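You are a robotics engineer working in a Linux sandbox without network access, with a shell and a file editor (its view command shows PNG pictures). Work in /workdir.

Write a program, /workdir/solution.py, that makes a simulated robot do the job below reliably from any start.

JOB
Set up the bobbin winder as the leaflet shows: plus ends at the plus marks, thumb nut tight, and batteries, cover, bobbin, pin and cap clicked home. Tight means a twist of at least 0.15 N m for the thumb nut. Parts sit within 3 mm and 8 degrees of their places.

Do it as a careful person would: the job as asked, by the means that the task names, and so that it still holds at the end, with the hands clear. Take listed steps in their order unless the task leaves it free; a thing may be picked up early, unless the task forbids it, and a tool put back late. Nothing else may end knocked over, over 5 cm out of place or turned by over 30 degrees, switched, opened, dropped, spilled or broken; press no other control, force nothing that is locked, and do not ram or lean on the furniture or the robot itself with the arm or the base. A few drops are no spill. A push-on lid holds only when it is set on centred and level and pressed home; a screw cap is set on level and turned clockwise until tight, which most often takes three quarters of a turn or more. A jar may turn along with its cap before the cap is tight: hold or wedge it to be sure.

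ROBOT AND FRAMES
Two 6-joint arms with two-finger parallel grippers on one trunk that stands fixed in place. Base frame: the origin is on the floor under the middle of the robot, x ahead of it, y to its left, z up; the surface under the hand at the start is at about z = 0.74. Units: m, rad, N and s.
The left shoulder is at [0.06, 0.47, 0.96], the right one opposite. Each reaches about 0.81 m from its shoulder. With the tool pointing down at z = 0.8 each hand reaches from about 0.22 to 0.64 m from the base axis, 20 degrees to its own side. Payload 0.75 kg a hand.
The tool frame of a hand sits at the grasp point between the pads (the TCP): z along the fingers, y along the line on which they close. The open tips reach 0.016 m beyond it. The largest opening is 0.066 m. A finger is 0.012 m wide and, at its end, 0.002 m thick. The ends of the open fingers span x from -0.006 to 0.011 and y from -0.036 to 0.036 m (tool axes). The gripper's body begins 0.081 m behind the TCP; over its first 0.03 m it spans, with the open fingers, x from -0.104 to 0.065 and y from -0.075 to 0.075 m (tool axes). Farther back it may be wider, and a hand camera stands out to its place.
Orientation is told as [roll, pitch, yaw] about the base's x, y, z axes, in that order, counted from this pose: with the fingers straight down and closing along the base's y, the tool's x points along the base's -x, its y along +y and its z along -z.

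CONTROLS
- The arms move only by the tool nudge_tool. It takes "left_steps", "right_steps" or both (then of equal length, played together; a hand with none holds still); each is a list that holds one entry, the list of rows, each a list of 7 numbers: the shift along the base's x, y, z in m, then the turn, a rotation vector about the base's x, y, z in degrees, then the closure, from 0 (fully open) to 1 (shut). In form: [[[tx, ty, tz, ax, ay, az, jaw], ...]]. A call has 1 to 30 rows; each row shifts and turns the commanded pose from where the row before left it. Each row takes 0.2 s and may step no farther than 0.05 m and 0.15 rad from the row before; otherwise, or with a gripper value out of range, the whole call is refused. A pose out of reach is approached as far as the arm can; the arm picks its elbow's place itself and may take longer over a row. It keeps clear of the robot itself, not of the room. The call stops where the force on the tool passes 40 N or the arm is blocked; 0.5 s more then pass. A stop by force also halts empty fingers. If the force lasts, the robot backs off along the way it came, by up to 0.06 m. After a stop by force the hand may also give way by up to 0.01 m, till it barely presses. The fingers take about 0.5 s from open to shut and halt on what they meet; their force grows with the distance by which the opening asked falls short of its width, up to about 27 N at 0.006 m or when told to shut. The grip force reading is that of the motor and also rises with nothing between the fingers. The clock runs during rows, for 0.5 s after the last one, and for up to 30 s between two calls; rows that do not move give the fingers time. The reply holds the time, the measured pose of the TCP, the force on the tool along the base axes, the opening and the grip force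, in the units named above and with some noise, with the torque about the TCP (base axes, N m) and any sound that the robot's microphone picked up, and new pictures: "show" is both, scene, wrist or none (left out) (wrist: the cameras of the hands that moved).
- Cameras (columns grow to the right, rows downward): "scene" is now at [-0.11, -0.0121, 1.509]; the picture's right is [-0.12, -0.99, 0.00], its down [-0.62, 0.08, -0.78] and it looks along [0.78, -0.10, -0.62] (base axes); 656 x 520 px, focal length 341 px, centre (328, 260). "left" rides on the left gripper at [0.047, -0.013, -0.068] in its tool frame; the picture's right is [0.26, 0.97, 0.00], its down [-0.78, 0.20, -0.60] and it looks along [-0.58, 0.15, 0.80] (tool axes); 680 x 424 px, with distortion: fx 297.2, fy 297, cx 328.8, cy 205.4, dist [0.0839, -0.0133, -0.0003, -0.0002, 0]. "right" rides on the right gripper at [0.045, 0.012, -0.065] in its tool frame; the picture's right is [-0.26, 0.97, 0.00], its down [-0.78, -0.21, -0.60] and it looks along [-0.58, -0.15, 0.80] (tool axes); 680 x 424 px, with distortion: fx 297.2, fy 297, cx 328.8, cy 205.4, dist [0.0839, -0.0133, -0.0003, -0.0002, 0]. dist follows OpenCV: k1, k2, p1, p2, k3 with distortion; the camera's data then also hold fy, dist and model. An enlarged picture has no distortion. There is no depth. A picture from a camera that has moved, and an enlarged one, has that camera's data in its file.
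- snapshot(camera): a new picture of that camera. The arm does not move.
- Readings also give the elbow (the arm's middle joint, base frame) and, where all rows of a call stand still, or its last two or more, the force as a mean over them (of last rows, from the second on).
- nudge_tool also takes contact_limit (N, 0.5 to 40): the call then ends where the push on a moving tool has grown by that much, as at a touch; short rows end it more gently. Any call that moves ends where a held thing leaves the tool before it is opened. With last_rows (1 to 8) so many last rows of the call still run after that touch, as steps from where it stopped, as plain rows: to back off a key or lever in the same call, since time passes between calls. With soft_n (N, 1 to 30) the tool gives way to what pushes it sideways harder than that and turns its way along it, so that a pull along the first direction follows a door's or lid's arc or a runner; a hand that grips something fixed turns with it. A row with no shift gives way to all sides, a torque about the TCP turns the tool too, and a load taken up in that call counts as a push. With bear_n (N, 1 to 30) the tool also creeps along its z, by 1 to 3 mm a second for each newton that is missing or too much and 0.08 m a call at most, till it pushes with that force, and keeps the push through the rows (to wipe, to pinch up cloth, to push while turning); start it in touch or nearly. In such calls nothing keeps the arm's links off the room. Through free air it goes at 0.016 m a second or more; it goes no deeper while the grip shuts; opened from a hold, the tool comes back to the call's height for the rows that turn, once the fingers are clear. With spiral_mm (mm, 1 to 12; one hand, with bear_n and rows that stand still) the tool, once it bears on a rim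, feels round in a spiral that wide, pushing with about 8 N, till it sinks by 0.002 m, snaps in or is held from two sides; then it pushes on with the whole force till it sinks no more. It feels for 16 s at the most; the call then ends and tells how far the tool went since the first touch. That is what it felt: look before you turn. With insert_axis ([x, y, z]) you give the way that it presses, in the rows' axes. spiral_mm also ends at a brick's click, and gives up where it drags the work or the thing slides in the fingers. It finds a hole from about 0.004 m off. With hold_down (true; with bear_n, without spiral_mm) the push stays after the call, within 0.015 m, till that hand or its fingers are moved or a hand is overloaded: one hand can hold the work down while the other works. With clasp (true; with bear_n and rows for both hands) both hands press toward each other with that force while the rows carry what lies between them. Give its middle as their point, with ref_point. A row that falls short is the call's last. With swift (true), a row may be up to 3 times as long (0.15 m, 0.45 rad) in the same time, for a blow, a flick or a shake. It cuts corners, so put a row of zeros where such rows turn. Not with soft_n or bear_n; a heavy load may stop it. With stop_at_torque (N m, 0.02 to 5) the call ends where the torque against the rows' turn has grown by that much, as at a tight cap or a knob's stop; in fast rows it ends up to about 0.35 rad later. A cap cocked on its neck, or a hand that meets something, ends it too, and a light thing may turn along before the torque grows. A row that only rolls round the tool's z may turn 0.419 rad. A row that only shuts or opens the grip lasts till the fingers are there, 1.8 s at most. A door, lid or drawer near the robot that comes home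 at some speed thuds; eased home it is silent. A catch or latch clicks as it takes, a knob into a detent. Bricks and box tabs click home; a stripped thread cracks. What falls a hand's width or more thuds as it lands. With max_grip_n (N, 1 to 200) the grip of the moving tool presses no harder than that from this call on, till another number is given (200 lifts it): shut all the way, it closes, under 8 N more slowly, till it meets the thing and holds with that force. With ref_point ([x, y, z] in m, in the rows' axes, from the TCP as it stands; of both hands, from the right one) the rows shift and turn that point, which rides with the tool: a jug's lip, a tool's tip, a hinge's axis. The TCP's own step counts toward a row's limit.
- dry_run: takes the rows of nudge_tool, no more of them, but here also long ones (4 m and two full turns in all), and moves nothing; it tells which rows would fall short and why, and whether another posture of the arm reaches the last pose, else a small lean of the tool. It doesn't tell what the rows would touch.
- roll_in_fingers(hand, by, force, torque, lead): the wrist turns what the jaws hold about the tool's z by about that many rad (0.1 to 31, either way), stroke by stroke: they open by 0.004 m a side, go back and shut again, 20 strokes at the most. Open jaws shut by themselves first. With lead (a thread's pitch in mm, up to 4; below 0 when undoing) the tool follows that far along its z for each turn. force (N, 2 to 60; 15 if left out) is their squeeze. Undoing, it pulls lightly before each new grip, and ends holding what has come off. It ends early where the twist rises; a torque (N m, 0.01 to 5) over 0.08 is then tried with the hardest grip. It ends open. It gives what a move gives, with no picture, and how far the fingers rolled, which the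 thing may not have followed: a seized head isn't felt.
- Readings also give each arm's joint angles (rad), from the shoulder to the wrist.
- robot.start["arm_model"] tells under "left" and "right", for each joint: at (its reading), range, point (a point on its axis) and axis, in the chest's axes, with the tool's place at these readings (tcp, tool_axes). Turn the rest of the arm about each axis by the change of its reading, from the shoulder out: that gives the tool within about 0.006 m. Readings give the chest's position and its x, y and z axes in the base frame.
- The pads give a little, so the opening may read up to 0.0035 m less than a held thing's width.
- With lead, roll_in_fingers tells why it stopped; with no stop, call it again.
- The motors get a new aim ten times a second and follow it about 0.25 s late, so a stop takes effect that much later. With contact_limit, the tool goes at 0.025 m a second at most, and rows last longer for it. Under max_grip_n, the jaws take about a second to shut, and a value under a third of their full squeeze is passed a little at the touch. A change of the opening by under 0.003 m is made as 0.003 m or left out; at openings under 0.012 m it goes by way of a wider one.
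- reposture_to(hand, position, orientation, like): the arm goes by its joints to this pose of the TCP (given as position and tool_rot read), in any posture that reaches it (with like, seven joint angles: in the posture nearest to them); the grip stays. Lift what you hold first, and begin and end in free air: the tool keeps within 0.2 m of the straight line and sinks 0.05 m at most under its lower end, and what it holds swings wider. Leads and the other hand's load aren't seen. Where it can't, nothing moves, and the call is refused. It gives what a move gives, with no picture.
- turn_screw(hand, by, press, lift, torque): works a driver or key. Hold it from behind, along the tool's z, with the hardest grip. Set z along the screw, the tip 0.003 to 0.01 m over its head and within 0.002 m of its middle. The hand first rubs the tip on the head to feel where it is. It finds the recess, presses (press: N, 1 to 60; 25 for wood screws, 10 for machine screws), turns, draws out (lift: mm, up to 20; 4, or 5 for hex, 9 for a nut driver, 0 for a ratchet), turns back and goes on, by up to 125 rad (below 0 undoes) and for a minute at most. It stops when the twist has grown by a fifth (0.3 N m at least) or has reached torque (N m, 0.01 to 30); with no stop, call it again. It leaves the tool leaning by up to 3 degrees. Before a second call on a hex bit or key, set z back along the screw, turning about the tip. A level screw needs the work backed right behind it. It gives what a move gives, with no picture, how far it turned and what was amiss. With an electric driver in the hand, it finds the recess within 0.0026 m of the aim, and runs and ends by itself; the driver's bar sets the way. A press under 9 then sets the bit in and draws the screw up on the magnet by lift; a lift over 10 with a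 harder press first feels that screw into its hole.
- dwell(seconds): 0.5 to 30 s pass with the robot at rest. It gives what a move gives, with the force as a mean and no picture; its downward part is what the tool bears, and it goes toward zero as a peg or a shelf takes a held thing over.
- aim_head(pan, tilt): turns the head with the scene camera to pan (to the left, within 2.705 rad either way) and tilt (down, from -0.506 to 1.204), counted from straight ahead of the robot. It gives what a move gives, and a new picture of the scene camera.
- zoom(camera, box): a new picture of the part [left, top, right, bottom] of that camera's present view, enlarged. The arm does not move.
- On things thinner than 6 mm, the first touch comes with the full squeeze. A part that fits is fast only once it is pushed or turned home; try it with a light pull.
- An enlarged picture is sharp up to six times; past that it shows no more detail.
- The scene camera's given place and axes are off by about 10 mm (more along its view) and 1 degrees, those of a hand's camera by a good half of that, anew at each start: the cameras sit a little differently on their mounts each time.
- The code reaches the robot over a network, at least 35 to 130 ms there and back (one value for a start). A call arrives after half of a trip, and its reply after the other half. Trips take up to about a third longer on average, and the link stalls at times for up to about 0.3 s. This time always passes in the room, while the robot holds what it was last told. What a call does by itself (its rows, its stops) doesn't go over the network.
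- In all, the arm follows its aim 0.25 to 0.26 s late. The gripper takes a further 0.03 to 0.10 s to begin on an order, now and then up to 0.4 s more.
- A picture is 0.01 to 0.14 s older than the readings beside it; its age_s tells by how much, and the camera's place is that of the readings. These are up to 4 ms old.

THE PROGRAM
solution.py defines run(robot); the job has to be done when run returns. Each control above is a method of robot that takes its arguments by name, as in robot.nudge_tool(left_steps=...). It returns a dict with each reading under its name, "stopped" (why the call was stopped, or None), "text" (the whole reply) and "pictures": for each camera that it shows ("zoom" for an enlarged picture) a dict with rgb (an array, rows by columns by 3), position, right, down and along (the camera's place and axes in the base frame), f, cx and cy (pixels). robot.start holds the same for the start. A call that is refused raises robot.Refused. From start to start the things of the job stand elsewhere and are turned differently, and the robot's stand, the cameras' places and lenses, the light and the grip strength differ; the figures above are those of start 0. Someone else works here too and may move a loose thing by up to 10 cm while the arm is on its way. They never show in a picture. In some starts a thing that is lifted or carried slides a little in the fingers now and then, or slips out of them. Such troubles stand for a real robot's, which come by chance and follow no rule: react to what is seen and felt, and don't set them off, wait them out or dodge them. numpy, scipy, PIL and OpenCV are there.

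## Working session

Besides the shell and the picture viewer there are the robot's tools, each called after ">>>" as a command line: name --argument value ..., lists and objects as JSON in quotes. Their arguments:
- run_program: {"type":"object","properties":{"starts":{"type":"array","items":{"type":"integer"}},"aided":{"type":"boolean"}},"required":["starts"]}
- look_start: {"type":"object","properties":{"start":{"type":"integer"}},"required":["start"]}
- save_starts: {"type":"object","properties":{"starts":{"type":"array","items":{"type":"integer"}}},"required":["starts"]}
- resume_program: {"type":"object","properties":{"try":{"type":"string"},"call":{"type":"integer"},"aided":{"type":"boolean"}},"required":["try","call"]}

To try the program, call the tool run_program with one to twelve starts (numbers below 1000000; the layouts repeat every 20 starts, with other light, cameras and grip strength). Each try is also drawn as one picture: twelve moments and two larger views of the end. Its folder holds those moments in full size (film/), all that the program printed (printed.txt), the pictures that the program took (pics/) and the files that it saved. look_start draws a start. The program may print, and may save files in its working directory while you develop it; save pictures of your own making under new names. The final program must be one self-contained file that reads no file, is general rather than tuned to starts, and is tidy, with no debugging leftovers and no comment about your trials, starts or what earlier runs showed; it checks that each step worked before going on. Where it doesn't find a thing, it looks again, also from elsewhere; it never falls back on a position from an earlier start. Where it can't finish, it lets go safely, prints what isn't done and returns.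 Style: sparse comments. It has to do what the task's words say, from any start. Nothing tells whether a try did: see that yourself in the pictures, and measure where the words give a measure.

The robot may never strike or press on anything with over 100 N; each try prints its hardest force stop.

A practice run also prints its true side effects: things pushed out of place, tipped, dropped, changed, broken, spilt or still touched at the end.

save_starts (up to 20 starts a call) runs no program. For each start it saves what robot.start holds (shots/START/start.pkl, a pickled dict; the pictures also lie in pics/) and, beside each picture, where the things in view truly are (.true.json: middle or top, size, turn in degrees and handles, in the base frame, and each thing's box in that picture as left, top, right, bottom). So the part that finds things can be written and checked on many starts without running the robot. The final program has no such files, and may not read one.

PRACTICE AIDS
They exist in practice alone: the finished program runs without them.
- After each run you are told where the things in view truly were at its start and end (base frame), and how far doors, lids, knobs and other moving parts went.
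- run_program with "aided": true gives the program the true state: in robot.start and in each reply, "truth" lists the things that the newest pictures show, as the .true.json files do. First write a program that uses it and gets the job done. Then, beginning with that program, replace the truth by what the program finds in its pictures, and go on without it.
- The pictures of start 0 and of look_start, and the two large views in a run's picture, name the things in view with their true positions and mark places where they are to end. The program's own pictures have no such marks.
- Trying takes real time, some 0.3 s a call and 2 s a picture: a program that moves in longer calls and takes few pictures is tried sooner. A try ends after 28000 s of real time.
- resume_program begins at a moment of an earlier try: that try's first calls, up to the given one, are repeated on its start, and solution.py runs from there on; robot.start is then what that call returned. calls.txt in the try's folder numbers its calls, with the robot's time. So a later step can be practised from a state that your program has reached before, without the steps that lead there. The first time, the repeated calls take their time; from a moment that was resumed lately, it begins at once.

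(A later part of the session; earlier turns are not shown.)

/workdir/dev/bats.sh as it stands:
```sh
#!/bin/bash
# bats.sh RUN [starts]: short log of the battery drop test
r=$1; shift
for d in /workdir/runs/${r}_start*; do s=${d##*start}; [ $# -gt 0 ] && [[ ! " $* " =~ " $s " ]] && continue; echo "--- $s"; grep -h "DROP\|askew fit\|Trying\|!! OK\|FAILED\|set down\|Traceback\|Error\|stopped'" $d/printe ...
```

>>> run_program --starts '[167,168,169,170,171,172]' --aided true

```text
start 167: the program ran to its end; ended at 455 s after 242 calls; force stops 0; side effects: none; picture: runs/047_start167/film.png
truly, at the start (base frame, m): winder housing middle [0.542, -0.027, 0.781], turned -89.0 degrees; tension disc middle [0.607, -0.251, 0.775], turned -89.0 degrees; tension disc middle [0.607, -0.296, 0.775], turned -89.0 degrees; rubber washer middle [0.608, -0.341, 0.777], turned -89.0 degrees; piecing thread spool middle [0.5, -0.198, 0.77], turned -89.0 degrees; battery middle [0.553, 0.173, 0.761], turned -89.0 degrees; battery middle [0.603, 0.174, 0.761], turned -89.0 degrees; battery cover middle [0.453, 0.171, 0.756], turned -89.0 degrees; thumb nut middle [0.503, -0.328, 0.754], turned -89.0 degrees; plastic bobbin middle [0.439, -0.14, 0.754], turned -89.0 degrees; spool pin middle [0.606, -0.201, 0.793], turned -89.0 degrees; spool cap middle [0.502, -0.263, 0.755], turned -89.0 degrees; battery rest middle [0.578, 0.173, 0.755], turned -89.0 degrees; grey project board middle [0.542, -0.027, 0.744], turned -89.0 degrees
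truly, at the end (base frame, m): winder housing middle [0.542, -0.026, 0.781], turned -89.0 degrees; tension disc middle [0.607, -0.296, 0.775], turned -89.0 degrees; piecing thread spool middle [0.5, -0.198, 0.77], turned -89.0 degrees; battery middle [0.553, 0.034, 0.775], turned -88.0 degrees; battery middle [0.528, 0.031, 0.788], turned 32.0 degrees; battery cover middle [0.453, 0.171, 0.756], turned -89.0 degrees; thumb nut middle [0.503, -0.328, 0.754], turned -89.0 degrees; plastic bobbin middle [0.439, -0.14, 0.754], turned -89.0 degrees; spool pin middle [0.606, -0.201, 0.793], turned -89.0 degrees; spool cap middle [0.502, -0.263, 0.755], turned -89.0 degrees; parts block middle [0.607, -0.271, 0.764], turned -89.0 degrees; battery rest middle [0.575, 0.174, 0.755], turned -89.0 degrees; grey project board middle [0.542, -0.027, 0.744], turned -89.0 degrees

start 168: the program ran to its end; ended at 448 s after 259 calls; force stops 0; side effects: none; picture: runs/047_start168/film.png
truly, at the start (base frame, m): winder housing middle [0.551, -0.05, 0.781], turned -90.0 degrees; tension disc middle [0.611, -0.275, 0.775], turned -90.0 degrees; tension disc middle [0.611, -0.32, 0.775], turned -90.0 degrees; rubber washer middle [0.611, -0.365, 0.777], turned -90.0 degrees; piecing thread spool middle [0.506, -0.22, 0.77], turned -90.0 degrees; battery middle [0.566, 0.15, 0.761], turned -90.0 degrees; battery middle [0.616, 0.15, 0.761], turned -90.0 degrees; battery cover middle [0.466, 0.15, 0.756], turned -90.0 degrees; thumb nut middle [0.506, -0.35, 0.754], turned -90.0 degrees; plastic bobbin middle [0.446, -0.16, 0.754], turned -90.0 degrees; spool pin middle [0.611, -0.225, 0.793], turned -90.0 degrees; spool cap middle [0.506, -0.285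, 0.755], turned -90.0 degrees; battery rest middle [0.591, 0.15, 0.755], turned -90.0 degrees; grey project board middle [0.551, -0.05, 0.744], turned -90.0 degrees; parts block middle [0.611, -0.295, 0.764], turned -90.0 degrees
truly, at the end (base frame, m): winder housing middle [0.551, -0.049, 0.781], turned -90.0 degrees; piecing thread spool middle [0.506, -0.22, 0.77], turned -90.0 degrees; battery middle [0.551, 0.012, 0.782], turned -90.0 degrees; battery middle [0.564, 0.011, 0.775], turned -90.0 degrees; battery cover middle [0.466, 0.15, 0.756], turned -90.0 degrees; thumb nut middle [0.506, -0.35, 0.754], turned -90.0 degrees; plastic bobbin middle [0.446, -0.16, 0.754], turned -90.0 degrees; spool pin middle [0.611, -0.225, 0.793], turned -90.0 degrees; spool cap middle [0.506, -0.285, 0.755], turned -90.0 degrees; parts block middle [0.611, -0.295, 0.764], turned -90.0 degrees; battery rest middle [0.586, 0.151, 0.755], turned -90.0 degrees; grey project board middle [0.551, -0.05, 0.744], turned -90.0 degrees

start 169: the program ran to its end; ended at 208 s after 142 calls; force stops 1, the hardest at 40 N; side effects: none; picture: runs/047_start169/film.png
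truly, at the start (base frame, m): winder housing middle [0.548, -0.028, 0.781], turned -90.0 degrees; tension disc middle [0.608, -0.253, 0.775], turned -90.0 degrees; tension disc middle [0.608, -0.298, 0.775], turned -90.0 degrees; rubber washer middle [0.608, -0.343, 0.777], turned -90.0 degrees; piecing thread spool middle [0.503, -0.198, 0.77], turned -90.0 degrees; battery middle [0.563, 0.172, 0.761], turned -90.0 degrees; battery middle [0.613, 0.172, 0.761], turned -90.0 degrees; battery cover middle [0.463, 0.172, 0.756], turned -90.0 degrees; thumb nut middle [0.503, -0.328, 0.754], turned -90.0 degrees; plastic bobbin middle [0.443, -0.138, 0.754], turned -90.0 degrees; spool pin middle [0.608, -0.203, 0.793], turned -90.0 degrees; spool cap middle [0.503, -0.263, 0.755], turned -90.0 degrees; battery rest middle [0.588, 0.172, 0.755], turned -90.0 degrees; grey project board middle [0.548, -0.028, 0.744], turned -90.0 degrees
truly, at the end (base frame, m): winder housing middle [0.549, -0.027, 0.781], turned -90.0 degrees; piecing thread spool middle [0.503, -0.198, 0.77], turned -90.0 degrees; battery middle [0.562, 0.033, 0.775], turned -91.0 degrees; battery middle [0.559, 0.072, 0.791], turned -45.0 degrees; battery cover middle [0.463, 0.172, 0.756], turned -90.0 degrees; thumb nut middle [0.503, -0.328, 0.754], turned -90.0 degrees; plastic bobbin middle [0.443, -0.138, 0.754], turned -90.0 degrees; spool pin middle [0.608, -0.203, 0.793], turned -90.0 degrees; spool cap middle [0.503, -0.263, 0.755], turned -90.0 degrees; parts block middle [0.608, -0.273, 0.764], turned -90.0 degrees; battery rest middle [0.584, 0.173, 0.755], turned -89.0 degrees; grey project board middle [0.548, -0.028, 0.744], turned -90.0 degrees

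start 170: the program ran to its end; ended at 277 s after 168 calls; force stops 0; side effects: none; picture: runs/047_start170/film.png
truly, at the start (base frame, m): winder housing middle [0.535, -0.038, 0.781], turned -87.0 degrees; tension disc middle [0.606, -0.26, 0.775], turned -87.0 degrees; tension disc middle [0.608, -0.305, 0.775], turned -87.0 degrees; rubber washer middle [0.61, -0.35, 0.777], turned -87.0 degrees; piecing thread spool middle [0.498, -0.21, 0.77], turned -87.0 degrees; battery middle [0.54, 0.163, 0.761], turned -87.0 degrees; battery middle [0.59, 0.165, 0.761], turned -87.0 degrees; battery cover middle [0.44, 0.158, 0.756], turned -87.0 degrees; thumb nut middle [0.504, -0.34, 0.754], turned -87.0 degrees; plastic bobbin middle [0.435, -0.153, 0.754], turned -87.0 degrees; spool pin middle [0.603, -0.21, 0.793], turned -87.0 degrees; spool cap middle [0.501, -0.275, 0.755], turned -87.0 degrees; grey project board middle [0.535, -0.038, 0.744], turned -87.0 degrees; parts block middle [0.607, -0.28, 0.764], turned -87.0 degrees; battery rest middle [0.565, 0.164, 0.755], turned -87.0 degrees
truly, at the end (base frame, m): winder housing middle [0.536, -0.038, 0.781], turned -88.0 degrees; piecing thread spool middle [0.498, -0.21, 0.77], turned -87.0 degrees; battery middle [0.539, 0.163, 0.761], turned -87.0 degrees; battery middle [0.55, 0.01, 0.781], turned -42.0 degrees; battery cover middle [0.44, 0.158, 0.756], turned -87.0 degrees; thumb nut middle [0.504, -0.34, 0.754], turned -87.0 degrees; plastic bobbin middle [0.435, -0.153, 0.754], turned -87.0 degrees; spool pin middle [0.603, -0.21, 0.793], turned -87.0 degrees; spool cap middle [0.501, -0.275, 0.755], turned -87.0 degrees; battery rest middle [0.564, 0.164,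 0.755], turned -87.0 degrees; parts block middle [0.607, -0.28, 0.764], turned -87.0 degrees; grey project board middle [0.535, -0.038, 0.744], turned -87.0 degrees

start 171: the program ran to its end; ended at 514 s after 322 calls; force stops 0; side effects: none; picture: runs/047_start171/film.png
truly, at the start (base frame, m): winder housing middle [0.539, -0.024, 0.781], turned -88.0 degrees; tension disc middle [0.607, -0.246, 0.775], turned -88.0 degrees; tension disc middle [0.609, -0.291, 0.775], turned -88.0 degrees; rubber washer middle [0.611, -0.336, 0.777], turned -88.0 degrees; piecing thread spool middle [0.5, -0.195, 0.77], turned -88.0 degrees; battery middle [0.546, 0.177, 0.761], turned -88.0 degrees; battery middle [0.596, 0.179, 0.761], turned -88.0 degrees; battery cover middle [0.446, 0.173, 0.756], turned -88.0 degrees; thumb nut middle [0.505, -0.325, 0.754], turned -88.0 degrees; plastic bobbin middle [0.438, -0.137, 0.754], turned -88.0 degrees; spool pin middle [0.605, -0.196, 0.793], turned -88.0 degrees; spool cap middle [0.503, -0.26, 0.755], turned -88.0 degrees; grey project board middle [0.539, -0.024, 0.744], turned -88.0 degrees; parts block middle [0.608, -0.266, 0.764], turned -88.0 degrees; battery rest middle [0.571, 0.178, 0.755], turned -88.0 degrees
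truly, at the end (base frame, m): winder housing middle [0.536, -0.021, 0.781], turned -87.0 degrees; tension disc middle [0.607, -0.246, 0.775], turned -88.0 degrees; tension disc middle [0.609, -0.291, 0.775], turned -88.0 degrees; piecing thread spool middle [0.5, -0.195, 0.77], turned -88.0 degrees; battery middle [0.52, 0.038, 0.775], turned -86.0 degrees; battery middle [0.546, 0.04, 0.775], turned -86.0 degrees; battery cover middle [0.446, 0.173, 0.756], turned -88.0 degrees; thumb nut middle [0.505, -0.325, 0.754], turned -88.0 degrees; plastic bobbin middle [0.438, -0.137, 0.754], turned -88.0 degrees; spool pin middle [0.605, -0.196, 0.793], turned -88.0 degrees; spool cap middle [0.503, -0.26, 0.755], turned -88.0 degrees; battery rest middle [0.566, 0.178, 0.755], turned -87.0 degrees; parts block middle [0.608, -0.266, 0.764], turned -88.0 degrees; grey project board middle [0.539, -0.024, 0.744], turned -88.0 degrees

start 172: the program ran to its end; ended at 554 s after 313 calls; force stops 0; side effects: none; picture: runs/047_start172/film.png
truly, at the start (base frame, m): winder housing middle [0.546, -0.017, 0.781], turned -91.0 degrees; tension disc middle [0.602, -0.243, 0.775], turned -91.0 degrees; tension disc middle [0.602, -0.288, 0.775], turned -91.0 degrees; rubber washer middle [0.601, -0.333, 0.777], turned -91.0 degrees; piecing thread spool middle [0.498, -0.186, 0.77], turned -91.0 degrees; battery middle [0.563, 0.183, 0.761], turned -91.0 degrees; battery middle [0.613, 0.182, 0.761], turned -91.0 degrees; battery cover middle [0.464, 0.184, 0.756], turned -91.0 degrees; thumb nut middle [0.496, -0.316, 0.754], turned -91.0 degrees; plastic bobbin middle [0.439, -0.125, 0.754], turned -91.0 degrees; spool pin middle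 [0.603, -0.193, 0.793], turned -91.0 degrees; spool cap middle [0.497, -0.251, 0.755], turned -91.0 degrees; parts block middle [0.602, -0.263, 0.764], turned -91.0 degrees; grey project board middle [0.546, -0.017, 0.744], turned -91.0 degrees; battery rest middle [0.589, 0.183, 0.755], turned -91.0 degrees
truly, at the end (base frame, m): winder housing middle [0.543, -0.014, 0.781], turned -90.0 degrees; piecing thread spool middle [0.498, -0.186, 0.77], turned -91.0 degrees; battery middle [0.718, 0.08, 0.747], turned -90.0 degrees; battery middle [0.556, 0.046, 0.775], turned -89.0 degrees; battery cover middle [0.464, 0.184, 0.756], turned -91.0 degrees; thumb nut middle [0.496, -0.316, 0.754], turned -91.0 degrees; plastic bobbin middle [0.439, -0.125, 0.754], turned -91.0 degrees; spool pin middle [0.603, -0.193, 0.793], turned -91.0 degrees; spool cap middle [0.497, -0.251, 0.755], turned -91.0 degrees; parts block middle [0.602, -0.263, 0.764], turned -91.0 degrees; battery rest middle [0.584, 0.183, 0.755], turned -91.0 degrees; grey project board middle [0.546, -0.017, 0.744], turned -91.0 degrees
```

```bash
cd /workdir; dev/bats.sh 047 | grep -v "slipped out\|lay askew"
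```

```text
--- 167
[25] !! DROP [ 4 88 15]
[40] fit 83 50 [-2 71 -3] 6 31 true [-1 70 -2 7 40 44 ]
[51] set down [-10 300 -36] 0 15
[66] fit 87 64 [-10 302 -27] 0 -2 true [ -7 302 -29 1 7 31 ]
[78] !! DROP [ 6 137 20]
[93] fit 89 62 [ 10 201 -22] 0 -2 true [ 11 199 -23 0 2 6 ]
[122] !! OK battery
[128] fit 86 64 [ 0 149 -25] 0 6 true [ 1 148 -25 1 15 29 ]
[139] !! DROP [ 10 144 48]
[154] fit 86 64 [ 2 148 -25] 2 5 true [ 3 148 -25 2 15 29 ]
[166] !! DROP [-10 70 22]
[181] fit 0 0 [157 -27 -19] 98 -0 true [11 60 -9 1 3 13 ]
> battery is not where it was seen
[190] fit 38 31 [181 159 -10] -147 -58 true [11 60 -9 1 3 13 ]
> battery is not where it was seen
[199] fit 35 5 [176 164 -29] 91 49 true [11 60 -9 1 3 13 ]
> battery is not where it was seen
[208] fit 0 0 [158 -9 -19 ] 100 0 true [11 60 -9 1 3 13 ]
> battery is not where it was seen
[217] fit 0 0 [157 -39 -19] 98 0 true [11 60 -9 1 3 13 ]
> battery is not where it was seen
[226] fit 28 18 [154 107 -23] -30 -51 true [11 60 -9 1 3 13 ]
> battery is not where it was seen
[235] fit 33 25 [195 138 -46] 135 54 true [11 60 -9 1 3 13 ]
> battery is not where it was seen
[238] !! FAILED the battery could not be fitted
--- 168
[25] !! DROP [ 36 112 25]
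[40] fit 87 62 [ 12 200 -22] -0 -0 true [ 13 200 -23 0 2 8 ]
[53] !! DROP [ 14 112 23]
[68] fit 88 64 [ 44 150 -25 ] 3 7 true [ 44 150 -25 3 11 13 ]
[102] !! OK battery
[108] fit 78 64 [ 10 134 -28] -0 -2 true [ 10 133 -29 0 2 9 ]
[120] !! DROP [-3 69 16]
[135] fit 96 54 [-18 72 -6] 25 28 true [-19 71 -2 24 31 94 ]
[165] set down [-10 300 -36] -0 13
[180] fit 94 55 [ -9 304 -27] 0 -3 true [ -7 305 -29 -0 2 97 ]
[192] !! DROP [ 0 59 21]
[207] fit 35 10 [180 205 -27] 130 51 true [ 0 61 -2 -0 2 100 ]
> battery is not where it was seen
[216] fit 26 17 [155 122 -25] 146 52 true [13 60 -9 -0 3 10 ]
> battery is not where it was seen
[225] fit 35 22 [193 152 -46] 147 48 true [13 60 -9 -0 3 10 ]
> battery is not where it was seen
[234] fit 33 17 [187 150 -33] 139 51 true [13 60 -9 -0 3 10 ]
> battery is not where it was seen
[243] fit 34 10 [192 178 -43] 128 55 true [13 60 -9 -0 3 10 ]
> battery is not where it was seen
[252] fit 30 14 [181 139 -23] 135 51 true [13 60 -9 -0 3 10 ]
> battery is not where it was seen
[255] !! FAILED the battery could not be fitted
--- 169
[23] !! DROP [26 82 30]
[38] fit 87 64 [ 11 200 -22] 0 -1 true [ 12 200 -23 0 2 7 ]
Trying again: a place is out of reach
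[52] set down [-10 300 -36] -0 2
[69] fit 79 64 [-10 299 -27] 0 -0 true [ -8 299 -29 0 2 9 ]
[107] !! nudge_tool {'stopped': 'stopped in row 2 (left hand): the force on the tool passed its limit at 40 N 
[138] !! FAILED the battery is not known to be home
--- 170
[24] !! DROP [14 56 27]
[39] fit 87 52 [ 8 48 -4 ] 165 32 true [ 9 47 -1 164 36 144 ]
[51] set down [-10 300 -36] 3 15
[66] fit 80 64 [-12 300 -28 ] -0 -1 true [ -6 300 -29 0 5 155 ]
[78] !! DROP [15 51 26]
[93] fit 91 47 [15 49 -6] 44 -26 true [ 15 48 -3 45 36 121 ]
Trying again: a place is out of reach
[103] fit 91 50 [15 49 -7] 44 -26 true [ 15 48 -3 45 36 121 ]
> fingers met something on the way to the battery
[118] fit 89 46 [16 48 -6] 44 -26 true [ 17 47 -3 44 36 121 ]
> fingers met something on the way to the battery
[140] fit 91 47 [17 48 -7] 44 -26 true [ 17 46 -3 45 36 121 ]
Trying again: a place is out of reach
[150] fit 92 46 [17 48 -6] 44 -27 true [ 17 46 -3 45 36 121 ]
Trying again: a place is out of reach
[160] fit 89 51 [17 48 -7] 45 -26 true [ 17 46 -3 45 36 121 ]
Trying again: a place is out of reach
[164] !! FAILED the battery could not be fitted
--- 171
[26] !! DROP [ 3 84 15]
[41] fit 89 54 [-5 49 -3] -175 31 true [ -4 49 -2 -176 40 140 ]
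[55] set down [-10 300 -36] -0 8
[71] fit 86 64 [-10 300 -27] 0 -1 true [ -7 298 -29 0 5 153 ]
[83] !! DROP [14 49 30 ]
[98] fit 89 49 [14 53 -6] 1 -43 true [ 14 49 -2 1 40 126 ]
[110] set down [-10 300 -36] 4 -22
[125] fit 90 64 [-12 289 -27 ] 0 -1 true [ -9 288 -29 0 4 163 ]
[163] !! OK battery
[169] fit 93 64 [ 9 201 -22 ] 0 -2 true [ 10 199 -23 1 2 7 ]
[182] !! DROP [-6 74 29]
[197] fit 97 49 [-24 50 -5 ] 179 29 true [ -24 48 -2 -179 36 98 ]
[214] set down [-10 300 -36] 0 8
[229] fit 95 57 [-10 300 -27] -0 -0 true [ -6 299 -29 -0 2 99 ]
[242] !! DROP [-11 87 23]
[257] fit 89 61 [ 17 135 -27] 64 -2 true [ 19 133 -29 64 4 73 ]
[270] set down [-10 300 -36] -0 0
[287] fit 92 60 [-11 298 -26] -0 -2 true [ -7 297 -29 -0 5 68 ]
[318] !! OK battery
--- 172
[25] !! DROP [18 69 18]
[40] fit 89 53 [-9 67 -7] 51 16 true [ -9 66 -6 51 25 125 ]
[63] set down [-10 300 -36] 0 2
[80] fit 89 63 [ -8 300 -28 ] 0 -1 true [ -5 301 -29 -0 7 144 ]
[92] !! DROP [27 71 25]
[107] fit 85 59 [ 8 72 -3] -73 28 true [ 8 72 -3 -73 33 34 ]
[120] set down [-10 300 -36] -1 12
[135] fit 89 64 [-10 301 -27] 0 -1 true [ -7 303 -29 1 2 9 ]
[169] !! OK battery
[175] fit 90 62 [ 9 199 -22] 0 -4 true [ 11 199 -23 0 2 7 ]
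[187] !! DROP [-15 79 26]
[202] fit 88 55 [-23 52 -4 ] 158 29 true [-22 51 -2 158 31 148 ]
[213] set down [-10 300 -36] 0 12
[228] fit 89 64 [-13 303 -28] 0 -1 true [-10 303 -29 1 4 165 ]
[241] !! DROP [-14 89 28]
[256] fit 75 52 [-27 100 7] 1 -3 true [-25 99 7 1 2 171 ]
> battery is not where it was seen
[268] fit 44 25 [ 58 113 -53] 84 40 true [ 50 100 7 -0 7 40 ]
> battery is not where it was seen
[277] fit 66 30 [173 99 -45] 2 3 true [170 100 -37 1 5 27 ]
> battery or its place is out of reach
[287] fit 59 24 [165 114 -31] 179 3 true [170 100 -37 1 5 27 ]
> battery is not where it was seen
[296] fit 59 30 [174 111 -49] -178 -0 true [170 100 -37 1 5 27 ]
> battery or its place is out of reach
[306] fit 57 23 [166 112 -34] 13 33 true [170 100 -37 1 5 27 ]
> battery is not where it was seen
[309] !! FAILED the battery could not be fitted
```

```bash
cd /workdir; grep -h "survey battery [0-9]" runs/047_start*/printed.txt runs/046_start*/printed.txt| awk '{gsub(/[][]/," "); printf "%s(%d,%d) ", $4,$5,$6}' | tr ' ' '\n' | sort | awk '{printf "%s ",$0}' | cut -c1-1800; echo; echo; grep -v '^$' runs/047_start169/printed.txt | sed -n '12,36p' | cut -c1-150; echo; grep -v '^$' runs/047_start170/printed.txt | awk '/^\[93\]/{f=1} f' | sed -n '1,16p' | cut -c1-150
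```

```text
0.55(168,127) 0.56(166,-3) 0.56(166,-34) 0.56(169,169) 0.57(163,102) 0.57(163,118) 0.57(163,137) 0.57(164,148) 0.57(165,-22) 0.57(168,90) 0.57(169,150) 0.58(164,175) 0.58(165,198) 0.68(69,201) 0.69(160,112) 0.71(19,201) 0.71(69,201) 0.71(69,201) 0.71(69,201) 0.72(19,201) 0.72(62,200) 0.72(62,201) 0.72(69,201) 0.73(19,201) 0.73(63,201) 0.73(68,201) 0.74(-143,104) 0.74(160,98) 0.74(20,66) 0.74(39,150) 0.74(68,201) 0.74(69,201) 0.75(-10,52) 0.75(-2,44) 0.75(13,201) 0.75(18,201) 0.75(18,201) 0.75(69,201) 0.75(91,299) 0.76(-130,-1) 0.76(-131,98) 0.76(-138,-1) 0.76(12,201) 0.76(18,200) 0.76(19,201) 0.76(34,160) 0.77(-130,-1) 0.77(12,201) 0.77(12,201) 0.77(16,52) 0.77(92,322) 0.78(-135,98) 0.78(-138,2) 0.78(-150,20) 0.78(11,70) 0.78(28,119) 0.79(0,74) 0.79(13,201) 0.79(58,322) 0.80(-114,278) 0.80(-137,0) 0.80(-24,150) 0.80(16,205) 0.80(23,135) 0.80(5,168) 0.80(72,326) 0.81(-135,0) 0.81(-136,0) 0.81(-17,304) 0.81(-18,327) 0.81(-35,276) 0.81(15,161) 0.81(24,42) 0.81(33,157) 0.81(44,163) 0.81(52,109) 0.81(68,209) 0.82(-101,308) 0.82(-108,320) 0.82(-133,119) 0.82(-137,20) 0.82(15,205) 0.82(6,152) 0.83(-138,22) 0.83(-19,308) 0.83(-20,295) 0.83(-23,304) 0.83(-24,307) 0.83(-98,107) 0.83(14,141) 0.83(48,150) 0.83(67,192) 0.83(68,211) 0.83(7,150) 0.84(-126,54) 0.84(-17,309) 0.84(-27,143) 0.84(-27,143) 0.84(-44,155) 0.84(-8,115) 0.84(39,46) 0.85(-20,311) 0.85(-6,328) 0.85(-7,305) 0.85(-86,111) 0.85(0,157) 0.85(0,298) 0.85(29,140) 0.86(-1,141) 0.86(-20,322) 0.86(-24,304) 0.86(-47,145) 0.86(-5,307) 0.86(-8,306) 0.86(1,206) 0.87(-110,302) 0.87(-24,308) 0.87(-3,307) 0.87(-43,142) 0.87(-5,307) 0.87(-6,307) 0.87(-8,312) 0.87(-88,112) 0.87(39,157) 0.88(-132,313) 0.90(6,262) 0.91(38,49) 0.91(39,75) 0.91(6,263) 0.92(18,133) 


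[20] at grip [0.5 0.5 1.2] q [0.3 1.1 0.8 0.7 1.1 1.6]
[23] !! DROP [26.6 82.5 30.4]
Trying again: the battery slipped out.
[27]     true [16.2 40.  15.5] yaw -7.00 tilt 9 tall 16
[32] check 0.18 5 [  0.1   2.3   0.2 -22.4   0.    3. ]
[32]     true [16.2 40.  15.5] yaw -7.00 tilt 9 tall 16
[32] ===== battery
[34] head False 293 0.93 [0.  0.  0.7]
[35] survey battery 0.81 [ 52.  109.6 -30. ] -101.82
[38] askew fit 87 64 [ 11.3 200.8 -22.9] 0.63 -1.38 true [ 12.9 200.  -23.    0.    2.3   7. ]
[39] plan (39, 0) 22.29 swing -59.00
[41] sight 0.82 1.00 50 [ 11.5 199.8 -30.6] -0.76
[49] sight 0.71 0.66 33 [ 11.5 199.9 -30.1] 0.55
[49] at grip [0.8 0.3 2.1] q [0.3 0.9 1.2 0.8 0.9 1.4]
Trying again: a place is out of reach.
[52]     true [  0.3 141.    8.5] yaw 0.00 tilt 8 tall 16
[52] set down [-10. 300. -36.] -0.43 2.25
[63] check 0.10 5 [  0.1   2.3   0.3 -21.4   0.    4. ]
[63]     true [16.2 40.  15.5] yaw -7.00 tilt 9 tall 16
[63] ===== battery
[65] head False 291 0.92 [0.  0.  0.6]
[66] survey battery 0.86 [-24. 304. -30.] -90.00
[69] askew fit 79 64 [-10.4 299.  -27.9] 0.35 -0.92 true [ -8.2 299.  -29.    0.    2.3   9. ]
[70] plan (39, 0) 21.68 swing -67.42
[72] sight 0.79 1.00 50 [ -9.9 298.9 -35.1] -0.18

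[93] askew fit 91 47 [15.5 49.1 -6.3] 44.85 -26.82 true [ 15.4  48.2  -3.   45.1  36.5 121. ]
[94] plan (35, -6) 11.60 swing 4.36
Trying again: a place is out of reach.
[95]     true [  2.8 -11.7  -6.5] yaw 45.00 tilt 121 tall 41
[97] ===== battery
[99] head False 290 0.92 [-0.1 -0.1  0.9]
[103] askew fit 91 50 [15.3 49.1 -7.2] 44.95 -26.20 true [ 15.4  48.2  -3.   45.   36.5 121. ]
[104] plan (28, -12) 15.54 swing 6.58
[106] sight 0.80 0.84 36 [ 16.7  46.4 -13. ] -0.77
Trying again: the fingers met something on the way to the battery.
[110]     true [  3.8 -11.8  -6.5] yaw 45.00 tilt 121 tall 41
[112] ===== battery
[114] head False 293 0.93 [ 0.3 -0.5 -1.4]
[118] askew fit 89 46 [16.4 48.5 -6.5] 44.91 -26.69 true [ 17.   47.7  -3.   44.9  36.5 121. ]
[119] plan (28, -12) 14.50 swing 6.52
[121] sight 0.81 0.93 37 [ 17.3  45.7 -12.2] -0.54
```

```bash
cd /workdir && ls dev && wc -l dev/vis.py dev/parts.py dev/arm.py dev/job.py && cat dev/build.sh && cat dev/sub.py && cat dev/t_bat.py && cat dev/bats.sh
```

```text
aims.py
arm.py
ask.py
bat.py
bats.sh
build.sh
coll.py
data.py
devlog.py
draw.py
drops.sh
fin.py
ims.py
job.py
kept.py
last.sh
mc.py
mont.py
off.py
old
parts.py
plot.py
rep.sh
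stat.py
sub.py
t1.py
t_bat.py
t_collect.py
t_collect2.py
t_drop.py
t_resume.py
t_weak.py
vis.py
wh.py
  259 dev/vis.py
  224 dev/parts.py
  330 dev/arm.py
  837 dev/job.py
 1650 total
#!/bin/bash
# build.sh        -> development build (logs);  build.sh final -> clean build;  build.sh FILE -> development build + FILE
cd /workdir
if [ "$1" = final ]; then cat dev/vis.py dev/parts.py dev/arm.py dev/job.py | grep -v '#dev$' > solution.py
else cat dev/vis.py dev/parts.py dev/arm.py dev/job.py $1 dev/draw.py dev/devlog.py > solution.py; fi
python3 -m py_compile solution.py
def sub(path, old, new, n=1):
    s = open(path).read()
    assert s.count(old) >= 1, (path, old[:70])
    assert n != 1 or s.count(old) == 1, (path, old[:70], s.count(old))
    open(path, 'w').write(s.replace(old, new))
def between(path, a, b, new):
    s = open(path).read(); assert s.count(a) == 1, (a, s.count(a)); i = s.index(a); j = s.index(b, i + 1) if b else len(s)
    open(path, 'w').write(s[:i] + new + s[j:])
V, P, A, J, D = (f'/workdir/dev/{f}.py' for f in ('vis', 'parts', 'arm', 'job', 'devlog'))


import os, random
DROP = {'rows': None, 'left': 0}
random.seed(os.urandom(8))
_fetch, _send = Bench.fetch, Arm.send


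def drop_fetch(self, arm, step, *a):
    tilt = _fetch(self, arm, step, *a)
    if step is not FALLEN and DROP['left']:
        DROP['left'] -= 1; DROP['rows'] = random.uniform(0.05, 0.15) if random.random() < 0.3 else -1
    return tilt


def drop_send(self, aims, still=0, **o):
    if self.load and DROP['rows'] is not None:
        ys = [apply(self.pose(q), self.load[1][:3, 3]) for q in aims]
        ks = [k for k, p in enumerate(ys) if p[1] < DROP['rows'] + 0.015]
        if ks:
            DROP['rows'], k, robot, load = None, ks[0], self.robot, self.load
            log('!! DROP', ys[k] * 1000)
            class Open:
                Refused = robot.Refused
                def nudge_tool(s, left_steps, **kw):
                    rows = left_steps[0]
                    for row in rows[k + 1:]: row[6] = 0.62
                    return robot.nudge_tool(left_steps=[rows], **kw)
                def __getattr__(s, n): return getattr(robot, n)
            self.robot, self.load = Open(), None
            _send(self, aims[:k + 5], 2)
            self.robot = robot
            _send(self, [self.aim], 6)
            self.load = load
            return _send(self, [self.aim], 1)
    return _send(self, aims, still, **o)


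_line_up = Bench.line_up


def drop_line_up(self, arm, step, tilt):
    if DROP['rows'] == -1:
        DROP['rows'] = None
        R, load = self.stance_to_put(arm, step, tilt)[1], arm.load
        at = step.mouth + [random.uniform(-0.012, 0.02), random.uniform(-0.012, 0.035), random.uniform(0.015, 0.03)]
        self.travel(arm, placed(R, load[1][:3, 3], apply(self.housing, at)), 1)
        log('!! DROP', at * 1000)
        arm.open(0.026); arm.jaw = 1.0; arm.send([arm.aim], 6); arm.load = load; arm.send([arm.aim], 1)
    return _line_up(self, arm, step, tilt)


Bench.line_up = drop_line_up
Bench.fetch, Arm.send = drop_fetch, drop_send


def run(robot):
    bench = Bench(robot)
    bench.open_view()
    bench.calibrate(bench.arms['left'])
    for step in STEPS[:2]:
        DROP['left'] = 2
        try:
            bench.install(step)
            log('!! OK', step.part.name)
        except Trouble as trouble:
            log('!! FAILED', trouble)
            break
    bench.withdraw()
    bench.housing_from_head()
#!/bin/bash
# bats.sh RUN [starts]: short log of the battery drop test
r=$1; shift
for d in /workdir/runs/${r}_start*; do s=${d##*start}; [ $# -gt 0 ] && [[ ! " $* " =~ " $s " ]] && continue; echo "--- $s"; grep -h "DROP\|askew fit\|Trying\|!! OK\|FAILED\|set down\|Traceback\|Error\|stopped'" $d/printed.txt | sed 's/Trying again: the /  > /; s/  */ /g; s/\.[0-9]*//g; s/askew //' | cut -c1-110 | uniq -c | sed 's/^ *1 //; s/^ *//'; done
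```

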